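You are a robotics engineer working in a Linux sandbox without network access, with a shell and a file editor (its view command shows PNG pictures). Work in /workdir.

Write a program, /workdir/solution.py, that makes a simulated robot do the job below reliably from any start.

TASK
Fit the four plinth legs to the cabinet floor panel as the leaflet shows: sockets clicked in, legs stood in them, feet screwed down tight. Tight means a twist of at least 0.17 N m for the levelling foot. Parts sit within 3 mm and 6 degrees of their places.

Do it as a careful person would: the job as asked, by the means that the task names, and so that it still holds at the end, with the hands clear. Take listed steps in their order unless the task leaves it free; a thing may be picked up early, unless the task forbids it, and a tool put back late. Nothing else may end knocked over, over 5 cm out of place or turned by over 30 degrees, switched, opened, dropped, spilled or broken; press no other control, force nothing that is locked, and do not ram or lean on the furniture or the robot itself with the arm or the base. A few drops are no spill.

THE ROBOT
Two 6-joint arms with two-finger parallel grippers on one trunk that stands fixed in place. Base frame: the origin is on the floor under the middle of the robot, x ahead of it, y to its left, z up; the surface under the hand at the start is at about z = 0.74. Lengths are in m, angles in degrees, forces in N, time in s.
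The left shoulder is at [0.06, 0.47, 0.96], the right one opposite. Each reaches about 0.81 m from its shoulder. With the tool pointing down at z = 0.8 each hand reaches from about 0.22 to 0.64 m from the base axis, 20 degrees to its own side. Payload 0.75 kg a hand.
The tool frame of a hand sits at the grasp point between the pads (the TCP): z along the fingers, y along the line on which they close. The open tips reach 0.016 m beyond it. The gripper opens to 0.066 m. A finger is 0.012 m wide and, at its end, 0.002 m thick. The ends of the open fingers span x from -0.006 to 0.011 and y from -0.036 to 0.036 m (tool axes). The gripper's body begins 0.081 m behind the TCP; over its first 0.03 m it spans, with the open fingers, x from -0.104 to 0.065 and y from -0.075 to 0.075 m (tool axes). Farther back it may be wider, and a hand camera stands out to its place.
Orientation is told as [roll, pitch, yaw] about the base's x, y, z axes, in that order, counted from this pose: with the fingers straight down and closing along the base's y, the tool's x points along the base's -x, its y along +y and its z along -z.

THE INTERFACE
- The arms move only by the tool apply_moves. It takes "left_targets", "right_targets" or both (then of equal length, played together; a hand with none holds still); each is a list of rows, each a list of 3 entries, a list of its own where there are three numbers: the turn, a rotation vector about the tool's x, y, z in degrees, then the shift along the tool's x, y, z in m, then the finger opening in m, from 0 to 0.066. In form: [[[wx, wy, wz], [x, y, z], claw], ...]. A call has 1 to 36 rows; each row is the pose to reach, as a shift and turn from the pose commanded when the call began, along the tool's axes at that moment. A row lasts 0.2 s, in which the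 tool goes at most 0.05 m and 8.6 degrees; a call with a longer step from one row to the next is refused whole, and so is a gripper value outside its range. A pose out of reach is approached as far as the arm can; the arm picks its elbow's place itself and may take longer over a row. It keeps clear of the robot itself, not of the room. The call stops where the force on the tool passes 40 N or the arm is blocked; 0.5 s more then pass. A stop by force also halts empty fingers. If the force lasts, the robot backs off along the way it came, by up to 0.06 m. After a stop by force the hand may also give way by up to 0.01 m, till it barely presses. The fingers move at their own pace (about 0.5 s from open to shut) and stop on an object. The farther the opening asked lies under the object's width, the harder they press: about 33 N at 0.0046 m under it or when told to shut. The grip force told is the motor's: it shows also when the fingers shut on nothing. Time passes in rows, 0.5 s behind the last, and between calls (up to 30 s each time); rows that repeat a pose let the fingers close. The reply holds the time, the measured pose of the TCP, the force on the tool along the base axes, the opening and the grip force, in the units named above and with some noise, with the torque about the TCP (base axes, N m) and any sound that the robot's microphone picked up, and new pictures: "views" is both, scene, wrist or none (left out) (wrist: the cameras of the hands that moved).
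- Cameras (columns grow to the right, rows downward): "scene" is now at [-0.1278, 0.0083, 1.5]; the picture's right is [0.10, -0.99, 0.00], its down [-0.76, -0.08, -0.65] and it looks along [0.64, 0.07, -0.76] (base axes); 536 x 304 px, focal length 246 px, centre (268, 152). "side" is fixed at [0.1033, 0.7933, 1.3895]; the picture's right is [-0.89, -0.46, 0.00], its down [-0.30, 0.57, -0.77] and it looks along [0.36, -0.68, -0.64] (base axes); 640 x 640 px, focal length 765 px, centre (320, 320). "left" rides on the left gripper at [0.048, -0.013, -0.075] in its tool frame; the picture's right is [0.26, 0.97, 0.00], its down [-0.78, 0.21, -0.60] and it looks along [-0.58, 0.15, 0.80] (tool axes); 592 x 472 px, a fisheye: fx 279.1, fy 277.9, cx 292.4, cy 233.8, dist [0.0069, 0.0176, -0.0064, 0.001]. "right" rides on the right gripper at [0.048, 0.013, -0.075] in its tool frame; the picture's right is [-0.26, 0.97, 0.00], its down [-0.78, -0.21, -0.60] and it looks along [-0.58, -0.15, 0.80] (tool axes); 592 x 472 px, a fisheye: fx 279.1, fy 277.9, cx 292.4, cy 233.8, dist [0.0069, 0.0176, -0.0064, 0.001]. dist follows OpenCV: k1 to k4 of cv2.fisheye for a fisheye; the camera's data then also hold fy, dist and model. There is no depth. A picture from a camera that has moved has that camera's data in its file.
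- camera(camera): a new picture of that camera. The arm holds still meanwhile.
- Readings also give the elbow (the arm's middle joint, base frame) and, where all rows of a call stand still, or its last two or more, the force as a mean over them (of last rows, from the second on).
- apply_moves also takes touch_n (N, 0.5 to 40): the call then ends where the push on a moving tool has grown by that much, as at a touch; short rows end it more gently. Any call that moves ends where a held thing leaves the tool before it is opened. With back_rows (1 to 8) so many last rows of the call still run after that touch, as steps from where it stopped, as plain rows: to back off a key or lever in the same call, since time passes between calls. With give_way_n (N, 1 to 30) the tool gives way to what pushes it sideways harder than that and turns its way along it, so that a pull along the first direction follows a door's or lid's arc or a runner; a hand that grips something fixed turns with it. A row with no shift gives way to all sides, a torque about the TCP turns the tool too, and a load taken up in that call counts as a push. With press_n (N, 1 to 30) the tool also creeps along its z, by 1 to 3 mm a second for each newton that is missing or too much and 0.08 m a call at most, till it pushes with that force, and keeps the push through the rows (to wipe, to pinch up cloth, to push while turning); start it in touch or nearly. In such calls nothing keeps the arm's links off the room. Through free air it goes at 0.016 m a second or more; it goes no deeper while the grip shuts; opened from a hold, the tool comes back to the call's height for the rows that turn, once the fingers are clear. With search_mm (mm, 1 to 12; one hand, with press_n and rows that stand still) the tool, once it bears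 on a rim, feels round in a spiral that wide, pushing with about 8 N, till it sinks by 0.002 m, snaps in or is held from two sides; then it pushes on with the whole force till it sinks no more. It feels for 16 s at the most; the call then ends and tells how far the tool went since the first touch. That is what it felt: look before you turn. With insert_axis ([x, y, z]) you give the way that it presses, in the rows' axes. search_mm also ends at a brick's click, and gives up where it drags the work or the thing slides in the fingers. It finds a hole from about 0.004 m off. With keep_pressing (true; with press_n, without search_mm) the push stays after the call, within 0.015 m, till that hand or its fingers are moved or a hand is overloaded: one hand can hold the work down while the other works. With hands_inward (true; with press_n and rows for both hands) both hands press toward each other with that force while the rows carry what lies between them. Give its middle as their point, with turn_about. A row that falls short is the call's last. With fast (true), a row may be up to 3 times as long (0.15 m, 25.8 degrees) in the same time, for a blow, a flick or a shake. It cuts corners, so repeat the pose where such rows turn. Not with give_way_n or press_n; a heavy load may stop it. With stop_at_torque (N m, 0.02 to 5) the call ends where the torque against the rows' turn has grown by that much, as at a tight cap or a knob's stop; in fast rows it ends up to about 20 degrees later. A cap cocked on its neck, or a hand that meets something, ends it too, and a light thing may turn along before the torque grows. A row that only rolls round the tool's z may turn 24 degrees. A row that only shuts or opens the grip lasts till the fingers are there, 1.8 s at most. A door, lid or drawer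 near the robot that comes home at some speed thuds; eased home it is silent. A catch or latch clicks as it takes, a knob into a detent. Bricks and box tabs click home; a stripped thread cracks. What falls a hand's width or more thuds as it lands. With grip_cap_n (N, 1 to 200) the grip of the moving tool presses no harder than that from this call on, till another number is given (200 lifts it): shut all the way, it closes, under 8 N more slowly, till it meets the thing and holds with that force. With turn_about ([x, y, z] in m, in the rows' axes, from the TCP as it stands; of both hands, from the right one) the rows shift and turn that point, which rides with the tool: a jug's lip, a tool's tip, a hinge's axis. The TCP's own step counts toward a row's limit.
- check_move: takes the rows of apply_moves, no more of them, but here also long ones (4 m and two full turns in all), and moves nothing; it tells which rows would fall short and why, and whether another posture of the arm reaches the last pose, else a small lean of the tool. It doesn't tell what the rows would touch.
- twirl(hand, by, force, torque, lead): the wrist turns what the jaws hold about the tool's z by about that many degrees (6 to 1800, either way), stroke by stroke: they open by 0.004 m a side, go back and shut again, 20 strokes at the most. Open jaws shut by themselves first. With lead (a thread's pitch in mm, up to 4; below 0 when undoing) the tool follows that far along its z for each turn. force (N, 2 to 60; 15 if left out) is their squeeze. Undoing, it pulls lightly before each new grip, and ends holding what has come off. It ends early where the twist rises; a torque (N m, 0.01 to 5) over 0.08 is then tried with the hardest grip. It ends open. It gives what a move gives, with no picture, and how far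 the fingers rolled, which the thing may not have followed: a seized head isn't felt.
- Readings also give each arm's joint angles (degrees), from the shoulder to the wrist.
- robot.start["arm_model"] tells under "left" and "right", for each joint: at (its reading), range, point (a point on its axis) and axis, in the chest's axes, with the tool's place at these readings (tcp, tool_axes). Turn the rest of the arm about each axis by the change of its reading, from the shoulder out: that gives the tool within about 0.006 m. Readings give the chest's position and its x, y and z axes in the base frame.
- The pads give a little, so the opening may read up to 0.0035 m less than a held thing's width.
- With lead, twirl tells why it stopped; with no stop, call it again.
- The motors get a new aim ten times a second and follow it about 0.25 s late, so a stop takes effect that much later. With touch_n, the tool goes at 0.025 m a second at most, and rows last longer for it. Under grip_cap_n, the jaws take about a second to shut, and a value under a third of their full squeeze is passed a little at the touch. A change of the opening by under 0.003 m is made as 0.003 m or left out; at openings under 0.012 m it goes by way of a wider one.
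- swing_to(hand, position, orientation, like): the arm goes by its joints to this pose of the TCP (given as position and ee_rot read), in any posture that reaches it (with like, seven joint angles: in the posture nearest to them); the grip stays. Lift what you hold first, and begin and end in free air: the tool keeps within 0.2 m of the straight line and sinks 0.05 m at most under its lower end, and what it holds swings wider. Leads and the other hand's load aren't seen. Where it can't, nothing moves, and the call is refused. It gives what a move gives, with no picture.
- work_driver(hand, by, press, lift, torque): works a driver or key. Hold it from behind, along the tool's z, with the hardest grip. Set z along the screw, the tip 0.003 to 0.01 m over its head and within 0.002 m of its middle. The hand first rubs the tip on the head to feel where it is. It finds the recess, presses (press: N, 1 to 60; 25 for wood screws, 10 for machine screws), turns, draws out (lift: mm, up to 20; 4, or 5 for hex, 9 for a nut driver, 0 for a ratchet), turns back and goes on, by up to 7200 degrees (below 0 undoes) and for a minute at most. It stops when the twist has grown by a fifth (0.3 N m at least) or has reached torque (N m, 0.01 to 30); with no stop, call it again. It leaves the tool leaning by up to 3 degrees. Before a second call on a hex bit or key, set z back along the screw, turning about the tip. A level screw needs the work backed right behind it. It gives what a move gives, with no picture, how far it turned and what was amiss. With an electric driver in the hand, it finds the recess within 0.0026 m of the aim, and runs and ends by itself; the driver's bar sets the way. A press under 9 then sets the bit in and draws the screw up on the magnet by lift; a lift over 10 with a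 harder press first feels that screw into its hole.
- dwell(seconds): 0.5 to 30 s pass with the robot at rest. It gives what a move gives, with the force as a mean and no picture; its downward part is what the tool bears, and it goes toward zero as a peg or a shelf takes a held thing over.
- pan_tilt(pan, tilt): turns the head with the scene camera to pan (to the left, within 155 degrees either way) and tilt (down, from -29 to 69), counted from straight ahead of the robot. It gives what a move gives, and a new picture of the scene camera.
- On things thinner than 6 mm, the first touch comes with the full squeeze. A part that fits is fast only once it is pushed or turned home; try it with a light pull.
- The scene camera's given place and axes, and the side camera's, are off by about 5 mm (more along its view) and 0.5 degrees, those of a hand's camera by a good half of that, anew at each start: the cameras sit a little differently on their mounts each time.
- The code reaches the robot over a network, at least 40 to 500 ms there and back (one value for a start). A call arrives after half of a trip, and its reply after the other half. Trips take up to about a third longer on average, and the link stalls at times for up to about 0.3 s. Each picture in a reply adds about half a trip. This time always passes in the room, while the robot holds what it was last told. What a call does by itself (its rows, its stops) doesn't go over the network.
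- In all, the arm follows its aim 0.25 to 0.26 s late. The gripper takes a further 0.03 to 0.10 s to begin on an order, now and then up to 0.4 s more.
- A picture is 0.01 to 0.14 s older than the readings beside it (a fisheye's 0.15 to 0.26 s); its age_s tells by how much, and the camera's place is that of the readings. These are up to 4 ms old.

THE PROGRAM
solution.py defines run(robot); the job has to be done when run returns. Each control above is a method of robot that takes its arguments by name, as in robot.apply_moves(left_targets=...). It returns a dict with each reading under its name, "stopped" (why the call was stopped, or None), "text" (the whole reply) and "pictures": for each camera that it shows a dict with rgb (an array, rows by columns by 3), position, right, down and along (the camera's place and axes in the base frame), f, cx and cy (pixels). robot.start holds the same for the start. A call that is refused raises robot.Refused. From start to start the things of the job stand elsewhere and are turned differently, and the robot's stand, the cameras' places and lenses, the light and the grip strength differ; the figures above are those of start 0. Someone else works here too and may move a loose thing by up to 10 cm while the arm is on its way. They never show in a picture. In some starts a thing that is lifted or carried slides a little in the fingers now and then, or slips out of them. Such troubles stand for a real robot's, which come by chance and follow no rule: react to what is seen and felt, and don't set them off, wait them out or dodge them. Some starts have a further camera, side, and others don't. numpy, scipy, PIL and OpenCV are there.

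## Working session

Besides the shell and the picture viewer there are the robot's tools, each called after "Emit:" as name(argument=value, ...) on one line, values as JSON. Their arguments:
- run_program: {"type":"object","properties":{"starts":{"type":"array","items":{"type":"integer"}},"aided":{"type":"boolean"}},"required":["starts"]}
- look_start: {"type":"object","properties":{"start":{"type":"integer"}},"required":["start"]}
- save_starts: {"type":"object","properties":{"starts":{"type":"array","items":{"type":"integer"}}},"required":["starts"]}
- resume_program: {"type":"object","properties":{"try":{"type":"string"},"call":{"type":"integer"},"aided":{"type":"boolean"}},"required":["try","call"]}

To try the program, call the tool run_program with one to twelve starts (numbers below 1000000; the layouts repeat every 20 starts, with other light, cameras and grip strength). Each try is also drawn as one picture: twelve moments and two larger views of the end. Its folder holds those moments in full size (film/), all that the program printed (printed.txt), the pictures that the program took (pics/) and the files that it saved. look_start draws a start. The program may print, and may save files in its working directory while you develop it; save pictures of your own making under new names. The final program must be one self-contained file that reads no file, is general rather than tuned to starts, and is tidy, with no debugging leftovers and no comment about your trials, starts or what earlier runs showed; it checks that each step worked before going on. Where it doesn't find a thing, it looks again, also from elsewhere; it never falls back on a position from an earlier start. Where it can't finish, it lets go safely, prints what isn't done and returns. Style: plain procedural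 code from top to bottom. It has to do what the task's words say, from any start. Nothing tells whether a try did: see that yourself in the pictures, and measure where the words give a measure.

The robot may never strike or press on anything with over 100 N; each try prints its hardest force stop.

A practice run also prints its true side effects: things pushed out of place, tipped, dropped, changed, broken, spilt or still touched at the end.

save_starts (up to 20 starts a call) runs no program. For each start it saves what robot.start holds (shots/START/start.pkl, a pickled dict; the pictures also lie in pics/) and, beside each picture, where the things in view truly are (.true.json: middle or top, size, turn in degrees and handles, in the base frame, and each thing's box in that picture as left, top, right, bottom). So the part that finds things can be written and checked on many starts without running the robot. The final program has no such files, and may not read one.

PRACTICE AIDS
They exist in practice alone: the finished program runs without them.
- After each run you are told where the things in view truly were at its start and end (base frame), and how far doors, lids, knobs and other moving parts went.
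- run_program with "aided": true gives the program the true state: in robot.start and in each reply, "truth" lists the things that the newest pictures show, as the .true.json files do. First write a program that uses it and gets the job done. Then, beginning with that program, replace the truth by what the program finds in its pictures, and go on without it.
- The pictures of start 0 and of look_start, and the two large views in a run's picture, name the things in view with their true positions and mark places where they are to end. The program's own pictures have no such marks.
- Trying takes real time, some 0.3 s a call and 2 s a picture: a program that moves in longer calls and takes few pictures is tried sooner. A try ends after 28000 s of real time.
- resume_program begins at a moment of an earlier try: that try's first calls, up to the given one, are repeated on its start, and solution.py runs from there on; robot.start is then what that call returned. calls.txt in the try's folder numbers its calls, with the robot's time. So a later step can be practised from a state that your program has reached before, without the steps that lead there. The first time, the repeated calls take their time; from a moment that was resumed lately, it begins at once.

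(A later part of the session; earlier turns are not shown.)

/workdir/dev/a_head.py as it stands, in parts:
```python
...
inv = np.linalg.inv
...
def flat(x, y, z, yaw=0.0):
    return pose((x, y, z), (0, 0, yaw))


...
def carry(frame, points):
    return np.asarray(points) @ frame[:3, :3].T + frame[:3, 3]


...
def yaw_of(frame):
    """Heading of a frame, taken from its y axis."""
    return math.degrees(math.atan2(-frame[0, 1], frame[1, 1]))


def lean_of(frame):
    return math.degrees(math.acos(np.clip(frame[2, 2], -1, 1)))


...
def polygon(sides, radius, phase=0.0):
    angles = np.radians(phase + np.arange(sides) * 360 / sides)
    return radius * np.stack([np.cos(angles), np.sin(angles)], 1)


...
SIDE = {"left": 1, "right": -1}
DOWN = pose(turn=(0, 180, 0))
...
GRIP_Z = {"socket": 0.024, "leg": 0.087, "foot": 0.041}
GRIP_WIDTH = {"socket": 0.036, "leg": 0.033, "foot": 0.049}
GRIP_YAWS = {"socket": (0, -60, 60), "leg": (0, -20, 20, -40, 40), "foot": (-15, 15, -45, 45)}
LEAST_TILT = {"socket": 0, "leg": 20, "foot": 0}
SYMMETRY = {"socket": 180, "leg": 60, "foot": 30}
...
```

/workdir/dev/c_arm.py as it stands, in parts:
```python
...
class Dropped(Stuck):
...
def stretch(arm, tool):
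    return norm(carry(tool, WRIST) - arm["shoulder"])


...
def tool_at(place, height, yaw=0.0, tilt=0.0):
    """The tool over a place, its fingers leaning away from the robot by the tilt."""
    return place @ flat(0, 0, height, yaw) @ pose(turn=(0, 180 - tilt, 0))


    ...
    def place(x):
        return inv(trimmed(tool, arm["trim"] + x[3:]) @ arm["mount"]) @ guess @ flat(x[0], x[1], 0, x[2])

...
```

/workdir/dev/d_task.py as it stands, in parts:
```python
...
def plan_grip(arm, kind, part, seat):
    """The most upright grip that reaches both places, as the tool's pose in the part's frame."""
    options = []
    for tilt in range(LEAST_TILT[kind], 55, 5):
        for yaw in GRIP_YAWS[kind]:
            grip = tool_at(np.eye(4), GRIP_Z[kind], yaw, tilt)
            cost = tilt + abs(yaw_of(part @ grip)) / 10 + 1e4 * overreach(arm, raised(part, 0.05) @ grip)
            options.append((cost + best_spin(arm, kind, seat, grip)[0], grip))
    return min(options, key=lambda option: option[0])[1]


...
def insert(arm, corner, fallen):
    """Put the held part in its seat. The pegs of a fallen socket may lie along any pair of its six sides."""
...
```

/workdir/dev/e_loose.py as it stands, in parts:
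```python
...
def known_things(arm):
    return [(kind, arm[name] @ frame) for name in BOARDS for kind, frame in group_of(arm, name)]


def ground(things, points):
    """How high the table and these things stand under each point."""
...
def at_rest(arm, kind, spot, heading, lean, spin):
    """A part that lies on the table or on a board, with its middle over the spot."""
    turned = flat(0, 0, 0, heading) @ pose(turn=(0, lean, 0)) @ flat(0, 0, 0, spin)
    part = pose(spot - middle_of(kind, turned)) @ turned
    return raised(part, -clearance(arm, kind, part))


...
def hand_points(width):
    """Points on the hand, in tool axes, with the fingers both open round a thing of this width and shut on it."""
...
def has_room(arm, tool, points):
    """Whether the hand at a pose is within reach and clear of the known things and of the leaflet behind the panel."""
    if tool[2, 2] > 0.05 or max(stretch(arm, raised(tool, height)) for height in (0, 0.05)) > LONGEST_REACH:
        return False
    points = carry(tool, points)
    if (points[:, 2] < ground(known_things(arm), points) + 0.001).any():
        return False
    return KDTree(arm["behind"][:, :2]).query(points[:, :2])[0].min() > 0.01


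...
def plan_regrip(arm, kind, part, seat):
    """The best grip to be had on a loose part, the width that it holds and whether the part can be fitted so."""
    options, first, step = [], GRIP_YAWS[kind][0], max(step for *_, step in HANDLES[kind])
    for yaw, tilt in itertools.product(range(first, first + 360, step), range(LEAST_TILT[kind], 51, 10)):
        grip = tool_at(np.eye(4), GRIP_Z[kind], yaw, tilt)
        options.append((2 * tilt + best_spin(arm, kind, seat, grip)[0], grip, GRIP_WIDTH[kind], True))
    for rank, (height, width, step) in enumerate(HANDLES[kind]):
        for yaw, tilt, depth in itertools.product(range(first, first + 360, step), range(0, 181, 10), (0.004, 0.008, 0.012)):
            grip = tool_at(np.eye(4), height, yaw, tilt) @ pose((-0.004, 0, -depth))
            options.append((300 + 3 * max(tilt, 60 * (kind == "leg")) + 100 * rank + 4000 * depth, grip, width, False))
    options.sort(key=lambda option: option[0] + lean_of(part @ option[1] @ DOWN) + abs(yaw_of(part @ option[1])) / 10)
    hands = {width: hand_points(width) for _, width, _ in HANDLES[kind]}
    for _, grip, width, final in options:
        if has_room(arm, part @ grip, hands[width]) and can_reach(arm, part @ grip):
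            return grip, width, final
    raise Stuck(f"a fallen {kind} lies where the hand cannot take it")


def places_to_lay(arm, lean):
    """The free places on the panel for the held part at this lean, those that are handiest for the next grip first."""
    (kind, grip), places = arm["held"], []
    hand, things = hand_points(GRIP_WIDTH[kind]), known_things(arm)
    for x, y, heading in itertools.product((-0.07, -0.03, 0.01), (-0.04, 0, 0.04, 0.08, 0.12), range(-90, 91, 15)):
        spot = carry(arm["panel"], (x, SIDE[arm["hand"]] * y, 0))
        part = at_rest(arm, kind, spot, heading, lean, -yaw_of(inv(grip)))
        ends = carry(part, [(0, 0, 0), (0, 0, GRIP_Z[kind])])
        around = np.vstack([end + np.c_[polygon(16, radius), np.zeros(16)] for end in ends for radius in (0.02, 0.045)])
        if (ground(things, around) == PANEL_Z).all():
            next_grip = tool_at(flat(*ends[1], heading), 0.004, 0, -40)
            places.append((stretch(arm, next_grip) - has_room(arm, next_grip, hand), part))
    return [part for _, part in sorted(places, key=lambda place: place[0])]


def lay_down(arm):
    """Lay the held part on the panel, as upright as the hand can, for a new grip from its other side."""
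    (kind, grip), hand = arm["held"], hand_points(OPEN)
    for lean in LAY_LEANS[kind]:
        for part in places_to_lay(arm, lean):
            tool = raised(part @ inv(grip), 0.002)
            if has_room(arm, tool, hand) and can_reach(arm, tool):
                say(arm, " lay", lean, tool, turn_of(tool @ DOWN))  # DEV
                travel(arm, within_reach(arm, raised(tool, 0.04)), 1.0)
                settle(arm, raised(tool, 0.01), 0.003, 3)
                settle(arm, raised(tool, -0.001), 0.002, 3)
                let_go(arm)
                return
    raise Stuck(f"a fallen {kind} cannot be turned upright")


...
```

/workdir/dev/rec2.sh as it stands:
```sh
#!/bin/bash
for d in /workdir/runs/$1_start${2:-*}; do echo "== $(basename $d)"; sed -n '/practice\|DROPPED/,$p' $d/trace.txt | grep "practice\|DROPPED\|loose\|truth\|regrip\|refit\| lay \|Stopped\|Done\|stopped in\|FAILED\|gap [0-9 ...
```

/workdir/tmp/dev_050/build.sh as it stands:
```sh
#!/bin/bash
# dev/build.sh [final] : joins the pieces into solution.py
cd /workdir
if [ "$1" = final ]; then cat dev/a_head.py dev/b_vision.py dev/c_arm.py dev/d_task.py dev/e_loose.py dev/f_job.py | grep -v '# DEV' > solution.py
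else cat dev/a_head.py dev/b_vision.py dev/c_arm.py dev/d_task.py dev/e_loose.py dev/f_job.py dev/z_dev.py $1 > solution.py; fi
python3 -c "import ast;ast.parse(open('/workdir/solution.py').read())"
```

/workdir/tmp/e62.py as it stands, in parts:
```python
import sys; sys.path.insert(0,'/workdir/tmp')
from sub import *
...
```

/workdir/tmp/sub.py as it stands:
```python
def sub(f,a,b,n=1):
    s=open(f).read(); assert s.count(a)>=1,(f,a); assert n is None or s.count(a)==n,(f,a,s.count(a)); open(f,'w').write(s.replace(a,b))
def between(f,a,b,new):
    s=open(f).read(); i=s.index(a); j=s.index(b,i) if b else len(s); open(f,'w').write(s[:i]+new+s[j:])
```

Emit:
run_program(starts=[3,17,9,5], aided=true)

```text
start 3: the program ran to its end; ended at 1813 s after 1070 calls; force stops 1, the hardest at 48 N; side effects: none; picture: runs/053_start3/film.png
truly, at the start (base frame, m): cabinet floor panel middle [0.463, 0.045, 0.749], turned -94.0 degrees; plinth leg middle [0.553, 0.471, 0.796], turned -78.0 degrees; plinth leg middle [0.59, -0.283, 0.796], turned -83.0 degrees; plinth leg middle [0.569, 0.391, 0.796], turned -78.0 degrees; plinth leg middle [0.6, -0.364, 0.796], turned -83.0 degrees; leg socket middle [0.386, 0.436, 0.776], turned -78.0 degrees; levelling foot middle [0.469, 0.453, 0.764], turned -78.0 degrees; leg socket middle [0.421, -0.303, 0.776], turned -83.0 degrees; levelling foot middle [0.506, -0.293, 0.764], turned -83.0 degrees; leg socket middle [0.403, 0.355, 0.776], turned -78.0 degrees; levelling foot middle [0.486, 0.373, 0.764], turned -78.0 degrees; leg socket middle [0.431, -0.384, 0.776], turned -83.0 degrees; levelling foot middle [0.515, -0.374, 0.764], turned -83.0 degrees; parts rack middle [0.478, 0.413, 0.754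], turned -78.0 degrees; parts rack middle [0.51, -0.333, 0.754], turned -83.0 degrees
truly, at the end (base frame, m): cabinet floor panel middle [0.406, 0.048, 0.749], turned -106.0 degrees; plinth leg middle [0.369, 0.219, 0.816], turned -46.0 degrees; plinth leg middle [0.443, -0.124, 0.816], turned -107.0 degrees; plinth leg middle [0.527, 0.174, 0.816], turned -45.0 degrees; plinth leg middle [0.285, -0.079, 0.816], turned -107.0 degrees; leg socket middle [0.527, 0.174, 0.767], turned -106.0 degrees; levelling foot middle [0.463, 0.455, 0.764], turned -79.0 degrees; leg socket middle [0.285, -0.079, 0.767], turned -106.0 degrees; levelling foot middle [0.326, 0.029, 0.777], turned 30.0 degrees; leg socket middle [0.369, 0.219, 0.767], turned -106.0 degrees; levelling foot middle [0.527, 0.174, 0.865], turned -46.0 degrees; leg socket middle [0.443, -0.124, 0.767], turned -106.0 degrees; levelling foot middle [0.511, -0.375, 0.764], turned -83.0 degrees; parts rack middle [0.471, 0.415, 0.754], turned -79.0 degrees; parts rack middle [0.506, -0.334, 0.754], turned -83.0 degrees
Stopped: the foot does not go in. Not done: far right foot, near left foot, near right foot.

start 17: the program ran to its end; ended at 1135 s after 710 calls; force stops 0; side effects: none; picture: runs/053_start17/film.png
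truly, at the start (base frame, m): cabinet floor panel middle [0.532, 0.059, 0.749], turned -93.0 degrees; plinth leg middle [0.589, 0.442, 0.796], turned -86.0 degrees; plinth leg middle [0.589, -0.239, 0.796], turned -83.0 degrees; plinth leg middle [0.594, 0.36, 0.796], turned -86.0 degrees; plinth leg middle [0.598, -0.321, 0.796], turned -83.0 degrees; leg socket middle [0.42, 0.431, 0.776], turned -86.0 degrees; levelling foot middle [0.504, 0.436, 0.764], turned -86.0 degrees; leg socket middle [0.42, -0.259, 0.776], turned -83.0 degrees; levelling foot middle [0.504, -0.249, 0.764], turned -83.0 degrees; leg socket middle [0.425, 0.349, 0.776], turned -86.0 degrees; levelling foot middle [0.51, 0.354, 0.764], turned -86.0 degrees; leg socket middle [0.429, -0.34, 0.776], turned -83.0 degrees; levelling foot middle [0.514, -0.33, 0.764], turned -83.0 degrees; parts rack middle [0.507, 0.395, 0.754], turned -86.0 degrees
truly, at the end (base frame, m): cabinet floor panel middle [0.413, 0.068, 0.749], turned -102.0 degrees; plinth leg middle [0.366, 0.237, 0.816], turned -102.0 degrees; plinth leg middle [0.461, -0.1, 0.816], turned -102.0 degrees; plinth leg middle [0.526, 0.203, 0.816], turned -100.0 degrees; plinth leg middle [0.301, -0.066, 0.816], turned -102.0 degrees; leg socket middle [0.526, 0.203, 0.767], turned -102.0 degrees; levelling foot middle [0.5, 0.436, 0.764], turned -86.0 degrees; leg socket middle [0.301, -0.066, 0.767], turned -102.0 degrees; levelling foot middle [0.702, -0.062, 0.759], turned -65.0 degrees; leg socket middle [0.366, 0.237, 0.767], turned -102.0 degrees; levelling foot middle [0.526, 0.203, 0.865], turned -72.0 degrees; leg socket middle [0.461, -0.1, 0.767], turned -102.0 degrees; levelling foot middle [0.511, -0.332,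 0.764], turned -83.0 degrees; parts rack middle [0.503, 0.396, 0.754], turned -86.0 degrees; parts rack middle [0.506, -0.291, 0.754], turned -83.0 degrees
Stopped: a fallen foot lies where the hand cannot take it. Not done: far right foot, near left foot, near right foot.

start 9: the program ran to its end; ended at 969 s after 564 calls; force stops 0; side effects: none; picture: runs/053_start9/film.png
truly, at the start (base frame, m): cabinet floor panel middle [0.472, 0.041, 0.749], turned -89.0 degrees; plinth leg middle [0.609, 0.445, 0.796], turned -85.0 degrees; plinth leg middle [0.5, -0.29, 0.796], turned -94.0 degrees; plinth leg middle [0.617, 0.363, 0.796], turned -85.0 degrees; plinth leg middle [0.494, -0.372, 0.796], turned -94.0 degrees; leg socket middle [0.44, 0.43, 0.776], turned -85.0 degrees; levelling foot middle [0.525, 0.437, 0.764], turned -85.0 degrees; leg socket middle [0.33, -0.278, 0.776], turned -94.0 degrees; levelling foot middle [0.415, -0.284, 0.764], turned -94.0 degrees; leg socket middle [0.447, 0.348, 0.776], turned -85.0 degrees; levelling foot middle [0.532, 0.356, 0.764], turned -85.0 degrees; leg socket middle [0.325, -0.36, 0.776], turned -94.0 degrees; levelling foot middle [0.409, -0.366, 0.764], turned -94.0 degrees; parts rack middle [0.528, 0.397, 0.754], turned -85.0 degrees; parts rack middle [0.412, -0.325, 0.754], turned -94.0 degrees
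truly, at the end (base frame, m): cabinet floor panel middle [0.416, 0.06, 0.749], turned -103.0 degrees; plinth leg middle [0.37, 0.229, 0.816], turned -104.0 degrees; plinth leg middle [0.462, -0.109, 0.816], turned -103.0 degrees; plinth leg middle [0.53, 0.194, 0.816], turned -102.0 degrees; plinth leg middle [0.303, -0.073, 0.816], turned -102.0 degrees; leg socket middle [0.53, 0.193, 0.767], turned -102.0 degrees; levelling foot middle [0.521, 0.439, 0.764], turned -86.0 degrees; leg socket middle [0.302, -0.073, 0.767], turned -103.0 degrees; levelling foot middle [0.413, -0.286, 0.764], turned -93.0 degrees; leg socket middle [0.37, 0.229, 0.767], turned -103.0 degrees; levelling foot middle [0.693, 0.381, 0.759], turned -110.0 degrees; leg socket middle [0.463, -0.109, 0.767], turned -103.0 degrees; levelling foot middle [0.408, -0.368, 0.764], turned -93.0 degrees; parts rack middle [0.411, -0.327, 0.754], turned -93.0 degrees; parts rack middle [0.524, 0.399, 0.754], turned -86.0 degrees
Stopped: a fallen foot cannot be turned upright. Not done: far left foot, far right foot, near left foot, near right foot.

start 5: the program ran to its end; ended at 273 s after 173 calls; force stops 0; side effects: none; picture: runs/053_start5/film.png
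truly, at the start (base frame, m): cabinet floor panel middle [0.5, 0.036, 0.749], turned -96.0 degrees; plinth leg middle [0.538, 0.437, 0.796], turned -113.0 degrees; plinth leg middle [0.519, -0.289, 0.796], turned -94.0 degrees; plinth leg middle [0.506, 0.362, 0.796], turned -113.0 degrees; plinth leg middle [0.513, -0.371, 0.796], turned -94.0 degrees; leg socket middle [0.381, 0.504, 0.776], turned -113.0 degrees; levelling foot middle [0.46, 0.471, 0.764], turned -113.0 degrees; leg socket middle [0.349, -0.278, 0.776], turned -94.0 degrees; levelling foot middle [0.434, -0.283, 0.764], turned -94.0 degrees; leg socket middle [0.349, 0.429, 0.776], turned -113.0 degrees; levelling foot middle [0.428, 0.395, 0.764], turned -113.0 degrees; leg socket middle [0.344, -0.359, 0.776], turned -94.0 degrees; levelling foot middle [0.428, -0.365, 0.764], turned -94.0 degrees; parts rack middle [0.444, 0.433, 0.754], turned -113.0 degrees; parts rack middle [0.431, -0.324, 0.754], turned -94.0 degrees
truly, at the end (base frame, m): cabinet floor panel middle [0.512, 0.031, 0.749], turned -101.0 degrees; plinth leg middle [0.538, 0.437, 0.796], turned -113.0 degrees; plinth leg middle [0.518, -0.289, 0.796], turned -93.0 degrees; plinth leg middle [0.506, 0.362, 0.796], turned -113.0 degrees; plinth leg middle [0.513, -0.371, 0.796], turned -93.0 degrees; leg socket middle [0.381, 0.504, 0.776], turned -113.0 degrees; levelling foot middle [0.46, 0.471, 0.764], turned -113.0 degrees; leg socket middle [0.382, -0.183, 0.764], turned 125.0 degrees; levelling foot middle [0.433, -0.285, 0.764], turned -93.0 degrees; leg socket middle [0.461, 0.198, 0.767], turned -101.0 degrees; levelling foot middle [0.428, 0.395, 0.764], turned -113.0 degrees; leg socket middle [0.343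, -0.362, 0.776], turned -93.0 degrees; levelling foot middle [0.428, -0.367, 0.764], turned -93.0 degrees; parts rack middle [0.444, 0.433, 0.754], turned -113.0 degrees; parts rack middle [0.431, -0.326, 0.754], turned -93.0 degrees
Stopped: a fallen socket cannot be turned upright. Not done: near right socket, far left socket, far right socket, far left leg, far right leg, near left leg, near right leg, far left foot, far right foot, near left foot, near right foot.
```

```bash
cd /workdir && dev/rec2.sh 053 '*' 165 | head -90
```

```text
== 053_start17
 210 L practice drop 0.72
 211 L DROPPED socket <450.7 360.2 918.6 yaw 3.0 lean 179.5>
 232 L  loose socket <452.6 357.6 778.8 yaw -176.7 lean 1.3> 0.81 
 232 -    truth leg socket [0.453, 0.363, 0.787] -87.00 0 [0.768, 0.807]
 233 L  regrip True p <0.0 0.0 24.0 yaw 180.0 lean 180.0> tool <452.9 358.0 803.4 yaw 3.3 lean 178.7> [-1.0 0.9 3.3]
 297 R practice drop 0.58
 298 R DROPPED socket <430.9 -336.7 906.6 yaw 7.2 lean 179.6>
 320 R  loose socket <434.0 -336.6 767.1 yaw 7.0 lean 1.0> 0.97 
 320 -    truth leg socket [0.429, -0.341, 0.776] -83.00 0 [0.757, 0.796]
 321 R  regrip True p <0.0 0.0 24.0 yaw -0.0 lean 180.0> tool <434.0 -336.2 791.1 yaw 7.0 lean 179.0> [-1.0 0.1 7.0]
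 529 R   gap -6.85 <2.5 0.5 16.2 yaw 0.1 lean 0.6>
 565 L practice drop 1.44
 566 L DROPPED foot <518.9 198.7 924.1 yaw 6.7 lean 178.6>
 586 L  loose foot <522.1 197.7 855.0 yaw -15.2 lean 0.1> 0.99 
 586 -    truth foot [0.527, 0.202, 0.874] -75.00 0 [0.855, 0.892]
 587 L  regrip True p <0.0 0.0 41.0 yaw 15.0 lean 180.0> tool <522.1 197.8 896.0 yaw -0.2 lean 179.9> [-0.1 0.0 -0.2]
 684 R practice drop 0.99
 685 R DROPPED foot <459.6 -103.4 983.7 yaw -7.1 lean 179.8>
 706 R  loose foot <720.3 -51.8 747.7 yaw -152.9 lean 55.9> 0.99 
 706 -    truth foot [0.702, -0.062, 0.759] -65.00 55 [0.72, 0.797]
Stopped: a fallen foot lies where the hand cannot take it. 
== 053_start3
 466 L practice drop 0.66
 467 L DROPPED foot <497.5 362.0 980.6 yaw -1.3 lean 178.1>
 487 L  loose foot <715.5 242.6 774.2 yaw 2.4 lean 178.5> 0.98 
 487 -    truth foot [0.699, 0.219, 0.759] 31.00 180 [0.74, 0.777]
 488 L  regrip False p <4.9 2.8 6.5 yaw -150.0 lean 40.0> tool <710.7 245.2 770.0 yaw 152.4 lean 138.6> [-54.4 12.6 143.5]
 516 L  lay 70 <389.2 112.5 782.9 yaw -15.1 lean 109.8> [-9.2 -69.7 -13.2]
 522 L    move 2 [10.3 1.1 2.1]  -> [390.3 110.1 792.1] [-9.5 -71.0 -13.3] F [-1.9 0.8 4.4] g 21.20 stopped in row 2 (left hand): the force on the tool passed its li
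 544 L  loose foot <390.8 110.9 764.9 yaw -13.6 lean 56.9> 0.87 
 544 -    truth foot [0.382, 0.091, 0.777] -85.00 55 [0.736, 0.817]
 545 L  regrip True p <0.0 0.0 41.0 yaw -15.0 lean 140.0> tool <422.6 97.8 790.3 yaw -21.9 lean 163.1> [3.9 16.6 -21.7]
 568 L  find panel <418.5 64.0 yaw -14.3> 7 0.44 2 trim [0.1 -0.2 1.5] FAILED
 575 L  find panel <421.6 61.4 yaw -14.2> 10 0.62 2 trim [0.1 0.1 1.0] FAILED
 678 R practice drop 0.56
 679 R DROPPED foot <507.0 -302.5 961.6 yaw -9.8 lean 180.0>
 701 R  loose foot <527.1 -147.5 744.7 yaw 33.6 lean 53.3> 0.90 
 701 -    truth foot [0.529, -0.137, 0.759] 141.00 55 [0.718, 0.799]
 702 R  regrip False p <-4.8 -1.3 36.9 yaw 15.0 lean 120.0> tool <552.9 -139.0 774.9 yaw 43.7 lean 153.1> [27.4 -1.0 40.5]
 726 R  lay 55 <363.6 -34.0 790.3 yaw -90.3 lean 176.1> [-3.0 -3.2 -90.2]
 754 R  loose foot <365.8 -6.8 762.9 yaw -66.9 lean 54.4> 0.95 
 754 -    truth foot [0.357, -0.018, 0.776] 6.00 55 [0.741, 0.811]
 755 R  regrip False p <-2.3 0.6 34.5 yaw -15.0 lean 110.0> tool <370.4 -33.0 789.6 yaw -76.0 lean 163.5> [-6.3 -16.6 -76.1]
 774 R  lay 55 <363.6 -37.5 792.0 yaw -90.2 lean 164.9> [-11.7 -11.9 -89.7]
 801 R  loose foot <361.6 -6.4 763.3 yaw -98.2 lean 55.5> 0.92 
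 801 -    truth foot [0.345, -0.018, 0.776] -6.00 55 [0.741, 0.811]
 802 R  regrip False p <-1.4 0.4 34.9 yaw -15.0 lean 120.0> tool <354.7 -33.5 788.6 yaw -106.7 lean 174.5> [-6.4 -0.2 -106.5]
 824 R  lay 55 <363.6 -40.1 789.9 yaw -90.0 lean 174.6> [-4.3 -4.3 -90.0]
 849 R  loose foot <366.0 -9.1 762.9 yaw -80.1 lean 54.3> 0.95 
 849 -    truth foot [0.355, -0.02, 0.777] 11.00 55 [0.742, 0.811]
 850 R  regrip False p <-1.4 0.4 34.9 yaw -15.0 lean 120.0> tool <368.3 -36.5 789.0 yaw -88.8 lean 172.6> [-8.1 -1.0 -88.5]
 871 R  lay 55 <363.6 -39.8 788.4 yaw -89.8 lean 174.6> [-4.3 -4.1 -89.8]
 896 R  loose foot <360.4 -6.1 762.9 yaw -98.5 lean 55.3> 0.91 
 896 -    truth foot [0.344, -0.018, 0.777] 14.00 55 [0.736, 0.817]
 901 R  regrip False p <-1.4 0.4 34.9 yaw -15.0 lean 120.0> tool <351.9 -32.6 788.7 yaw -107.2 lean 175.3> [-3.9 -3.9 -107.1]
 923 R  lay 55 <363.6 -37.8 792.2 yaw -89.9 lean 174.8> [-4.2 -4.1 -89.8]
 951 R  loose foot <366.1 -6.7 762.5 yaw -82.2 lean 54.3> 0.92 
 952 R  regrip False p <-1.4 0.4 34.9 yaw -15.0 lean 120.0> tool <368.5 -34.0 789.1 yaw -91.0 lean 170.2> [-10.8 1.3 -90.4]
 969 R  lay 55 <336.6 9.1 788.8 yaw -89.7 lean 174.9> [-4.2 -3.9 -89.6]
 995 R  loose foot <339.5 41.9 762.0 yaw -81.0 lean 53.1> 0.94 
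 996 R  regrip True p <0.0 0.0 41.0 yaw -15.0 lean 130.0> tool <342.7 9.3 792.0 yaw -90.0 lean 172.1> [-3.7 7.9 -90.0]
1020 R  find panel <415.1 42.2 yaw -16.5> 0 0.00 2 trim [-0.0 -0.2 0.4] FAILED
1026 R  find panel <416.5 42.2 yaw -16.4> 0 0.00 2 trim [0.2 -0.0 -0.1] FAILED
1032 R  find panel <416.2 42.1 yaw -16.4> 0 0.00 2 trim [0.2 0.1 0.0] FAILED
1038 R  find panel <416.2 42.3 yaw -16.4> 0 0.00 2 trim [0.2 0.0 0.2] FAILED
1044 R  find panel <416.1 42.1 yaw -16.4> 0 0.00 2 trim [0.2 0.1 0.2] FAILED
1050 R  find panel <416.1 42.1 yaw -16.3> 0 0.00 2 trim [0.1 0.0 0.2] FAILED
1056 R  find panel <416.3 42.1 yaw -16.4> 0 0.00 2 trim [0.2 0.0 0.2] FAILED
Stopped: the foot does not go in. 
== 053_start5
 119 R practice drop 0.70
 120 R DROPPED socket <365.2 -236.9 918.2 yaw -3.2 lean 178.9>
 141 R  loose socket <391.7 -173.0 765.0 yaw -144.7 lean 111.0> 0.90 
 142 R  regrip False p <-2.8 2.8 6.5 yaw -45.0 lean 90.0> tool <387.4 -179.2 769.2 yaw -127.5 lean 154.5> [16.6 27.2 -127.5]
Stopped: a fallen socket cannot be turned upright. 
== 053_start9
  82 L practice drop 0.48
  83 L DROPPED socket <449.3 355.3 896.8 yaw 5.9 lean 179.6>
 104 L  loose socket <449.6 356.1 767.8 yaw 5.8 lean 0.4> 0.96 
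 104 -    truth leg socket [0.449, 0.35, 0.776] -85.00 0 [0.757, 0.796]
 105 L  regrip True p <0.0 0.0 24.0 yaw -0.0 lean 180.0> tool <449.8 356.1 791.8 yaw 5.8 lean 179.6> [0.0 0.4 5.8]
 182 R   gap -1.27 <1.5 1.3 9.7 yaw 0.3 lean 0.6>
 271 L   gap 0.16 <3.9 -0.0 11.2 yaw -0.0 lean 0.8>
 357 L   gap -2.21 <3.8 -1.1 20.8 yaw -0.5 lean 1.0>
 514 L practice drop 0.76
 515 L DROPPED foot <528.6 298.4 981.3 yaw -10.0 lean 179.3>
 534 L  loose foot <692.4 386.3 773.2 yaw 8.6 lean 178.4> 0.93 
 534 -    truth foot [0.693, 0.379, 0.759] -111.00 180 [0.74, 0.777]
 535 L  regrip False p <7.6 -2.0 19.5 yaw 165.0 lean 20.0> tool <685.8 383.2 757.0 yaw -156.5 lean 158.5> [29.3 5.6 -153.9]
```

```bash
cd /workdir && cat > tmp/e63.py <<'E'
import sys; sys.path.insert(0,'/workdir/tmp')
from sub import *
sub('dev/a_head.py', 'LEAST_TILT = {"socket": 0, "leg": 20, "foot": 0}', 'GRIP_TILTS = {"socket": range(0, 45, 5), "leg": range(20, 55, 5), "foot": range(0, 35, 5)}')
sub('dev/d_task.py', 'for tilt in range(LEAST_TILT[kind], 55, 5):', 'for tilt in GRIP_TILTS[kind]:')
sub('dev/e_loose.py', 'range(LEAST_TILT[kind], 51, 10)', 'GRIP_TILTS[kind]')
sub('dev/e_loose.py', 'if tool[2, 2] > 0.05 or max(', 'if lean_of(tool @ DOWN) > 63 or max(')
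between('dev/e_loose.py', 'def places_to_lay(', 'def lay_down(', '''def places_to_lay(arm, lean):
    """The free places on the boards for the held part at this lean, the handiest for the next grip first."""
    (kind, grip), places = arm["held"], []
    hand, things = hand_points(GRIP_WIDTH[kind]), known_things(arm)
    spots = [carry(arm["panel"], (x, SIDE[arm["hand"]] * y, 0)) for x in (-0.07, -0.03, 0.01) for y in np.linspace(-0.04, 0.12, 5)]
    spots += [carry(arm["rack"], (x, 0, 0)) for x in (-0.04, 0.043) if kind == "foot"]
    for spot, heading in itertools.product(spots, range(-90, 91, 15)):
        part = at_rest(arm, kind, spot, heading, lean, -yaw_of(inv(grip)))
        ends = carry(part, [(0, 0, 0), (0, 0, GRIP_Z[kind])])
        around = np.vstack([end + np.c_[polygon(16, radius), np.zeros(16)] for end in ends for radius in (0.02, 0.045)])
        if np.ptp(ground(things, around)) < 0.001:
            next_grip = tool_at(flat(*ends[1], heading), 0.004, 0, -40)
            places.append((stretch(arm, next_grip) - has_room(arm, next_grip, hand), part))
    return [part for _, part in sorted(places, key=lambda place: place[0])]


''')
sub('dev/e_loose.py', '"""Lay the held part on the panel, as upright', '"""Lay the held part on a board, as upright')
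E
python3 tmp/e63.py && sed -i 's/^SEED, SPAN, CHANCE = .*/SEED, SPAN, CHANCE = 2, (0.45, 1.45), {"socket": 0.3, "leg": 0.0, "foot": 1.0}/' dev/x_rec.py && dev/build.sh dev/x_rec.py && grep -h "take foot\|take socket" runs/050*/trace.txt runs/046*/trace.txt | awk '{print $4, $(NF-1)}' | sort | uniq -c | sort -k2,2 -k3,3n | awk '{print $2, int($3)}' | uniq | tr '\n' ';'
```

```text
foot 0;socket 0;
```

Emit:
run_program(starts=[3,9,5,14], aided=true)

```text
start 3: the program ran to its end; ended at 1071 s after 641 calls; force stops 0; side effects: none; picture: runs/054_start3/film.png
truly, at the start (base frame, m): cabinet floor panel middle [0.463, 0.045, 0.749], turned -94.0 degrees; plinth leg middle [0.553, 0.471, 0.796], turned -78.0 degrees; plinth leg middle [0.59, -0.283, 0.796], turned -83.0 degrees; plinth leg middle [0.569, 0.391, 0.796], turned -78.0 degrees; plinth leg middle [0.6, -0.364, 0.796], turned -83.0 degrees; leg socket middle [0.386, 0.436, 0.776], turned -78.0 degrees; levelling foot middle [0.469, 0.453, 0.764], turned -78.0 degrees; leg socket middle [0.421, -0.303, 0.776], turned -83.0 degrees; levelling foot middle [0.506, -0.293, 0.764], turned -83.0 degrees; leg socket middle [0.403, 0.355, 0.776], turned -78.0 degrees; levelling foot middle [0.486, 0.373, 0.764], turned -78.0 degrees; leg socket middle [0.431, -0.384, 0.776], turned -83.0 degrees; levelling foot middle [0.515, -0.374, 0.764], turned -83.0 degrees; parts rack middle [0.478, 0.413, 0.754], turned -78.0 degrees; parts rack middle [0.51, -0.333, 0.754], turned -83.0 degrees
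truly, at the end (base frame, m): cabinet floor panel middle [0.415, 0.061, 0.749], turned -106.0 degrees; plinth leg middle [0.379, 0.232, 0.816], turned -44.0 degrees; plinth leg middle [0.451, -0.111, 0.816], turned -108.0 degrees; plinth leg middle [0.537, 0.187, 0.816], turned -47.0 degrees; plinth leg middle [0.293, -0.066, 0.816], turned -108.0 degrees; leg socket middle [0.536, 0.187, 0.767], turned -106.0 degrees; levelling foot middle [0.466, 0.455, 0.764], turned -79.0 degrees; leg socket middle [0.293, -0.066, 0.767], turned -106.0 degrees; levelling foot middle [0.683, -0.174, 0.759], turned -137.0 degrees; leg socket middle [0.379, 0.232, 0.767], turned -106.0 degrees; levelling foot middle [0.537, 0.187, 0.865], turned -77.0 degrees; leg socket middle [0.451, -0.111, 0.767], turned -106.0 degrees; levelling foot middle [0.511, -0.376, 0.764], turned -82.0 degrees; parts rack middle [0.474, 0.415, 0.754], turned -79.0 degrees; parts rack middle [0.506, -0.335, 0.754], turned -82.0 degrees
Stopped: a fallen foot lies where the hand cannot take it. Not done: far right foot, near left foot, near right foot.

start 9: the program ran to its end; ended at 927 s after 540 calls; force stops 0; side effects: none; picture: runs/054_start9/film.png
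truly, at the start (base frame, m): cabinet floor panel middle [0.472, 0.041, 0.749], turned -89.0 degrees; plinth leg middle [0.609, 0.445, 0.796], turned -85.0 degrees; plinth leg middle [0.5, -0.29, 0.796], turned -94.0 degrees; plinth leg middle [0.617, 0.363, 0.796], turned -85.0 degrees; plinth leg middle [0.494, -0.372, 0.796], turned -94.0 degrees; leg socket middle [0.44, 0.43, 0.776], turned -85.0 degrees; levelling foot middle [0.525, 0.437, 0.764], turned -85.0 degrees; leg socket middle [0.33, -0.278, 0.776], turned -94.0 degrees; levelling foot middle [0.415, -0.284, 0.764], turned -94.0 degrees; leg socket middle [0.447, 0.348, 0.776], turned -85.0 degrees; levelling foot middle [0.532, 0.356, 0.764], turned -85.0 degrees; leg socket middle [0.325, -0.36, 0.776], turned -94.0 degrees; levelling foot middle [0.409, -0.366, 0.764], turned -94.0 degrees; parts rack middle [0.528, 0.397, 0.754], turned -85.0 degrees; parts rack middle [0.412, -0.325, 0.754], turned -94.0 degrees
truly, at the end (base frame, m): cabinet floor panel middle [0.416, 0.07, 0.749], turned -104.0 degrees; plinth leg middle [0.374, 0.24, 0.816], turned -102.0 degrees; plinth leg middle [0.458, -0.1, 0.816], turned -104.0 degrees; plinth leg middle [0.533, 0.2, 0.816], turned -106.0 degrees; plinth leg middle [0.299, -0.061, 0.816], turned -105.0 degrees; leg socket middle [0.533, 0.2, 0.767], turned -104.0 degrees; levelling foot middle [0.52, 0.438, 0.764], turned -85.0 degrees; leg socket middle [0.299, -0.061, 0.767], turned -104.0 degrees; levelling foot middle [0.411, -0.286, 0.764], turned -93.0 degrees; leg socket middle [0.374, 0.24, 0.767], turned -104.0 degrees; levelling foot middle [0.658, 0.156, 0.759], turned -24.0 degrees; leg socket middle [0.458, -0.101, 0.767], turned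 -104.0 degrees; levelling foot middle [0.407, -0.368, 0.764], turned -93.0 degrees; parts rack middle [0.409, -0.327, 0.754], turned -93.0 degrees; parts rack middle [0.524, 0.398, 0.754], turned -85.0 degrees
Stopped: a fallen foot lies where the hand cannot take it. Not done: far left foot, far right foot, near left foot, near right foot.

start 5: the program ran to its end; ended at 1403 s after 872 calls; force stops 0; side effects: none; picture: runs/054_start5/film.png
truly, at the start (base frame, m): cabinet floor panel middle [0.5, 0.036, 0.749], turned -96.0 degrees; plinth leg middle [0.538, 0.437, 0.796], turned -113.0 degrees; plinth leg middle [0.519, -0.289, 0.796], turned -94.0 degrees; plinth leg middle [0.506, 0.362, 0.796], turned -113.0 degrees; plinth leg middle [0.513, -0.371, 0.796], turned -94.0 degrees; leg socket middle [0.381, 0.504, 0.776], turned -113.0 degrees; levelling foot middle [0.46, 0.471, 0.764], turned -113.0 degrees; leg socket middle [0.349, -0.278, 0.776], turned -94.0 degrees; levelling foot middle [0.434, -0.283, 0.764], turned -94.0 degrees; leg socket middle [0.349, 0.429, 0.776], turned -113.0 degrees; levelling foot middle [0.428, 0.395, 0.764], turned -113.0 degrees; leg socket middle [0.344, -0.359, 0.776], turned -94.0 degrees; levelling foot middle [0.428, -0.365, 0.764], turned -94.0 degrees; parts rack middle [0.444, 0.433, 0.754], turned -113.0 degrees; parts rack middle [0.431, -0.324, 0.754], turned -94.0 degrees
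truly, at the end (base frame, m): cabinet floor panel middle [0.418, 0.068, 0.749], turned -104.0 degrees; plinth leg middle [0.376, 0.238, 0.816], turned -104.0 degrees; plinth leg middle [0.461, -0.102, 0.816], turned -104.0 degrees; plinth leg middle [0.535, 0.199, 0.816], turned -104.0 degrees; plinth leg middle [0.302, -0.063, 0.816], turned -104.0 degrees; leg socket middle [0.535, 0.199, 0.767], turned -103.0 degrees; levelling foot middle [0.453, 0.472, 0.764], turned -113.0 degrees; leg socket middle [0.302, -0.063, 0.767], turned 76.0 degrees; levelling foot middle [0.647, 0.014, 0.759], turned -110.0 degrees; leg socket middle [0.376, 0.238, 0.767], turned -104.0 degrees; levelling foot middle [0.535, 0.199, 0.865], turned -108.0 degrees; leg socket middle [0.461, -0.102, 0.767], turned -104.0 degrees; levelling foot middle [0.426, -0.368, 0.764], turned -93.0 degrees; parts rack middle [0.437, 0.434, 0.754], turned -113.0 degrees; parts rack middle [0.427, -0.327, 0.754], turned -93.0 degrees
Stopped: a fallen foot lies where the hand cannot take it. Not done: far right foot, near left foot, near right foot.

start 14: the program ran to its end; ended at 1764 s after 1088 calls; force stops 0; side effects: none; picture: runs/054_start14/film.png
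truly, at the start (base frame, m): cabinet floor panel middle [0.507, 0.057, 0.749], turned -82.0 degrees; plinth leg middle [0.556, 0.46, 0.796], turned -91.0 degrees; plinth leg middle [0.563, -0.256, 0.796], turned -95.0 degrees; plinth leg middle [0.555, 0.378, 0.796], turned -91.0 degrees; plinth leg middle [0.555, -0.337, 0.796], turned -95.0 degrees; leg socket middle [0.386, 0.462, 0.776], turned -91.0 degrees; levelling foot middle [0.471, 0.461, 0.764], turned -91.0 degrees; leg socket middle [0.394, -0.24, 0.776], turned -95.0 degrees; levelling foot middle [0.479, -0.248, 0.764], turned -95.0 degrees; leg socket middle [0.385, 0.38, 0.776], turned -91.0 degrees; levelling foot middle [0.47, 0.379, 0.764], turned -91.0 degrees; leg socket middle [0.386, -0.321, 0.776], turned -95.0 degrees; levelling foot middle [0.471, -0.329, 0.764], turned -95.0 degrees; parts rack middle [0.471, 0.42, 0.754], turned -91.0 degrees; parts rack middle [0.475, -0.289, 0.754], turned -95.0 degrees
truly, at the end (base frame, m): cabinet floor panel middle [0.42, 0.061, 0.749], turned -103.0 degrees; plinth leg middle [0.375, 0.231, 0.816], turned -103.0 degrees; plinth leg middle [0.464, -0.108, 0.816], turned -104.0 degrees; plinth leg middle [0.535, 0.194, 0.816], turned -102.0 degrees; plinth leg middle [0.305, -0.071, 0.816], turned -103.0 degrees; leg socket middle [0.534, 0.194, 0.767], turned -103.0 degrees; levelling foot middle [0.468, 0.461, 0.764], turned -91.0 degrees; leg socket middle [0.305, -0.071, 0.767], turned -103.0 degrees; levelling foot middle [0.374, 0.023, 0.776], turned 108.0 degrees; leg socket middle [0.375, 0.231, 0.767], turned -103.0 degrees; levelling foot middle [0.535, 0.194, 0.865], turned -96.0 degrees; leg socket middle [0.465, -0.108,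 0.767], turned -104.0 degrees; levelling foot middle [0.466, -0.335, 0.764], turned -93.0 degrees; parts rack middle [0.467, 0.42, 0.754], turned -91.0 degrees; parts rack middle [0.469, -0.295, 0.754], turned -92.0 degrees
Stopped: a fallen foot could not be taken up. Not done: far right foot, near left foot, near right foot.
```

```bash
cd /workdir && dev/rec2.sh 054 '*' 150 | grep -v "DROPPED" | head -80
```

```text
== 054_start14
 520 L practice drop 1.20
 543 L  loose foot <529.4 186.7 854.4 yaw -7.9 lean 0.5> 0.88 
 543 -    truth foot [0.534, 0.194, 0.874] -97.00 0 [0.855, 0.892]
 544 L  regrip True p <0.0 0.0 41.0 yaw 15.0 lean 180.0> tool <529.8 186.9 895.4 yaw 7.1 lean 179.5> [-0.2 0.5 7.1]
 639 R  find rack <475.9 -303.3 yaw -4.4> 175 0.74 2 trim [0.4 -0.2 0.7] FAILED
 642 R  find rack <475.0 -306.1 yaw -4.4> 148 0.71 2 trim [0.2 -0.1 0.4] FAILED
 659 R practice drop 0.81
 679 R  loose foot <485.0 -293.1 803.5 yaw 88.9 lean 176.4> 0.91 
 679 -    truth foot [0.48, -0.286, 0.786] 60.00 180 [0.768, 0.805]
 681 R  regrip False p <-6.7 -6.7 21.0 yaw 45.0 lean 30.0> tool <492.7 -285.6 785.1 yaw 43.9 lean 153.6> [-10.1 25.1 43.2]
 704 R  lay 90 <380.0 -18.9 796.5 yaw -30.0 lean 119.6> [-15.8 -59.0 -27.1]
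 731 R  loose foot <366.3 -9.5 783.4 yaw -31.2 lean 92.6> 0.90 
 732 R  regrip False p <-11.6 3.1 33.4 yaw -15.0 lean 90.0> tool <395.3 -27.1 795.4 yaw -30.5 lean 176.5> [3.0 1.9 -30.4]
 754 R  lay 55 <383.8 -22.5 798.4 yaw -44.9 lean 144.7> [-13.9 -33.4 -43.4]
 783 R  loose foot <370.0 -7.3 766.5 yaw -35.0 lean 56.2> 0.90 
 783 -    truth foot [0.37, -0.015, 0.776] 118.00 55 [0.741, 0.811]
 784 R  regrip False p <-8.1 2.2 38.9 yaw -15.0 lean 120.0> tool <388.8 -27.6 796.3 yaw -43.6 lean 174.8> [1.8 -5.0 -43.7]
 808 R  lay 55 <380.5 -29.3 806.8 yaw -90.3 lean 175.3> [-3.5 -3.8 -90.2]
 833 R  loose foot <377.9 -2.0 766.4 yaw -81.5 lean 55.2> 0.95 
 833 -    truth foot [0.366, -0.014, 0.777] 72.00 55 [0.742, 0.811]
 834 R  regrip False p <-4.8 1.3 36.9 yaw -15.0 lean 120.0> tool <375.5 -29.4 792.7 yaw -90.4 lean 173.0> [0.0 -7.8 -90.5]
 857 R  lay 55 <380.4 -30.2 795.1 yaw -90.1 lean 175.3> [-3.6 -3.8 -90.1]
 888 R  loose foot <380.9 -0.4 766.1 yaw -80.5 lean 55.0> 0.94 
 888 -    truth foot [0.369, -0.012, 0.776] 73.00 55 [0.741, 0.811]
 889 R  regrip False p <-4.8 1.3 36.9 yaw -15.0 lean 120.0> tool <379.0 -27.7 792.8 yaw -89.5 lean 172.8> [-0.1 -7.9 -89.6]
 912 R  lay 55 <380.4 -32.4 793.6 yaw -89.8 lean 175.0> [-4.0 -3.9 -89.8]
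 945 R  loose foot <382.5 -2.2 766.8 yaw -101.3 lean 54.8> 0.95 
 945 -    truth foot [0.366, -0.012, 0.777] 81.00 55 [0.744, 0.809]
 946 R  regrip False p <-0.5 0.1 35.0 yaw -15.0 lean 130.0> tool <375.0 -29.6 788.2 yaw -110.0 lean 172.0> [-0.1 9.4 -110.1]
 966 R  lay 55 <393.8 6.6 790.2 yaw -75.1 lean 175.2> [3.2 4.0 -75.0]
 993 R  loose foot <389.2 35.0 766.3 yaw -70.4 lean 54.8> 0.94 
 993 -    truth foot [0.381, 0.024, 0.777] 112.00 55 [0.745, 0.809]
 994 R  regrip False p <-3.4 -0.9 37.6 yaw 15.0 lean 130.0> tool <395.9 7.0 792.0 yaw -61.3 lean 162.4> [17.2 -6.7 -60.4]
1018 R  lay 55 <394.0 5.9 792.0 yaw -75.1 lean 174.8> [3.5 4.3 -75.1]
1049 R  loose foot <386.3 35.1 765.5 yaw -63.7 lean 54.7> 0.98 
1049 -    truth foot [0.379, 0.024, 0.776] 90.00 55 [0.741, 0.811]
1050 R  regrip False p <-2.0 0.5 38.1 yaw -15.0 lean 140.0> tool <393.7 6.1 791.3 yaw -72.7 lean 164.9> [12.6 10.1 -71.7]
1075 R  lay 55 <393.9 6.1 792.7 yaw -75.2 lean 165.0> [9.9 12.7 -74.7]
Stopped: a fallen foot could not be taken up. 
== 054_start3
 464 L practice drop 0.66
 485 L  loose foot <755.2 247.1 745.5 yaw 157.5 lean 55.0> 0.94 
 485 -    truth foot [0.726, 0.231, 0.759] -95.00 55 [0.718, 0.799]
 486 L  regrip True p <0.0 0.0 41.0 yaw -165.0 lean 180.0> tool <726.4 264.3 773.2 yaw -12.9 lean 125.0> [-27.6 -47.6 -1.3]
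 611 R practice drop 0.56
 633 R  loose foot <695.3 -179.9 773.0 yaw 11.6 lean 179.0> 0.94 
 633 -    truth foot [0.683, -0.174, 0.759] -137.00 180 [0.74, 0.777]
Stopped: a fallen foot lies where the hand cannot take it. 
== 054_start5
 122 R practice drop 0.70
 145 R  loose socket <367.9 -182.7 766.8 yaw -13.9 lean 110.7> 0.97 
 148 R  regrip False p <1.6 5.9 9.0 yaw -105.0 lean 110.0> tool <368.4 -172.1 770.4 yaw 84.3 lean 137.1> [-39.7 23.9 75.4]
 171 R  lay 24 <412.9 -67.0 788.2 yaw -45.2 lean 134.0> [-17.8 -43.7 -42.8]
 200 R  loose socket <405.6 -64.3 768.6 yaw -120.2 lean 24.1> 0.96 
 200 -    truth leg socket [0.403, -0.072, 0.777] 150.00 24 [0.748, 0.806]
 201 R  regrip True p <0.0 0.0 24.0 yaw 180.0 lean 180.0> tool <400.4 -72.6 792.1 yaw 59.8 lean 155.9> [11.8 -22.3 59.1]
 317 L practice drop 1.03
 339 L  loose socket <571.8 190.3 768.4 yaw -74.5 lean 0.9> 0.93 
 339 -    truth leg socket [0.569, 0.191, 0.777] -104.00 0 [0.758, 0.797]
 340 L  regrip True p <0.0 0.0 24.0 yaw -0.0 lean 175.0> tool <572.1 190.5 793.3 yaw -74.5 lean 174.6> [-4.2 -4.0 -74.4]
 378 L   gap 0.09 <5.6 -0.7 11.1 yaw 0.2 lean 1.4>
 379 L   gap -0.33 <6.1 -2.6 10.7 yaw -0.3 lean 1.1>
 398 L   gap -0.48 <3.6 0.9 10.5 yaw 0.4 lean 0.8>
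 426 R practice drop 0.65
 447 R  loose socket <362.2 -333.1 774.9 yaw -123.0 lean 21.7> 0.91 
 447 -    truth leg socket [0.356, -0.34, 0.783] -91.00 22 [0.75, 0.815]
 448 R  regrip True p <0.0 0.0 24.0 yaw 180.0 lean 180.0> tool <356.8 -340.2 802.7 yaw 57.0 lean 158.3> [9.3 -20.6 56.6]
 482 R   gap 0.10 <-1.3 -0.3 11.1 yaw -0.3 lean 0.1>
 483 R   gap 0.22 <-1.7 -2.7 11.2 yaw -1.1 lean 1.3>
 503 R   gap -0.55 <-1.7 0.1 10.4 yaw 0.0 lean 0.2>
 504 R   gap -0.83 <5.3 -5.9 10.2 yaw -1.2 lean 0.6>
 563 L   gap -3.14 <2.0 -0.6 19.9 yaw -0.3 lean 0.4>
 607 R   gap -2.60 <3.1 0.4 20.4 yaw -0.5 lean 0.4>
 727 L practice drop 1.38
 751 L  loose foot <531.8 197.8 853.8 yaw 12.5 lean 0.3> 0.90 
 751 -    truth foot [0.535, 0.199, 0.874] -108.00 0 [0.855, 0.892]
 752 L  regrip True p <0.0 0.0 41.0 yaw -15.0 lean 180.0> tool <532.0 197.8 894.8 yaw -2.5 lean 179.7> [-0.1 0.2 -2.5]
 848 R practice drop 0.65
 868 R  loose foot <633.6 30.1 743.4 yaw -9.1 lean 52.9> 0.93 
```

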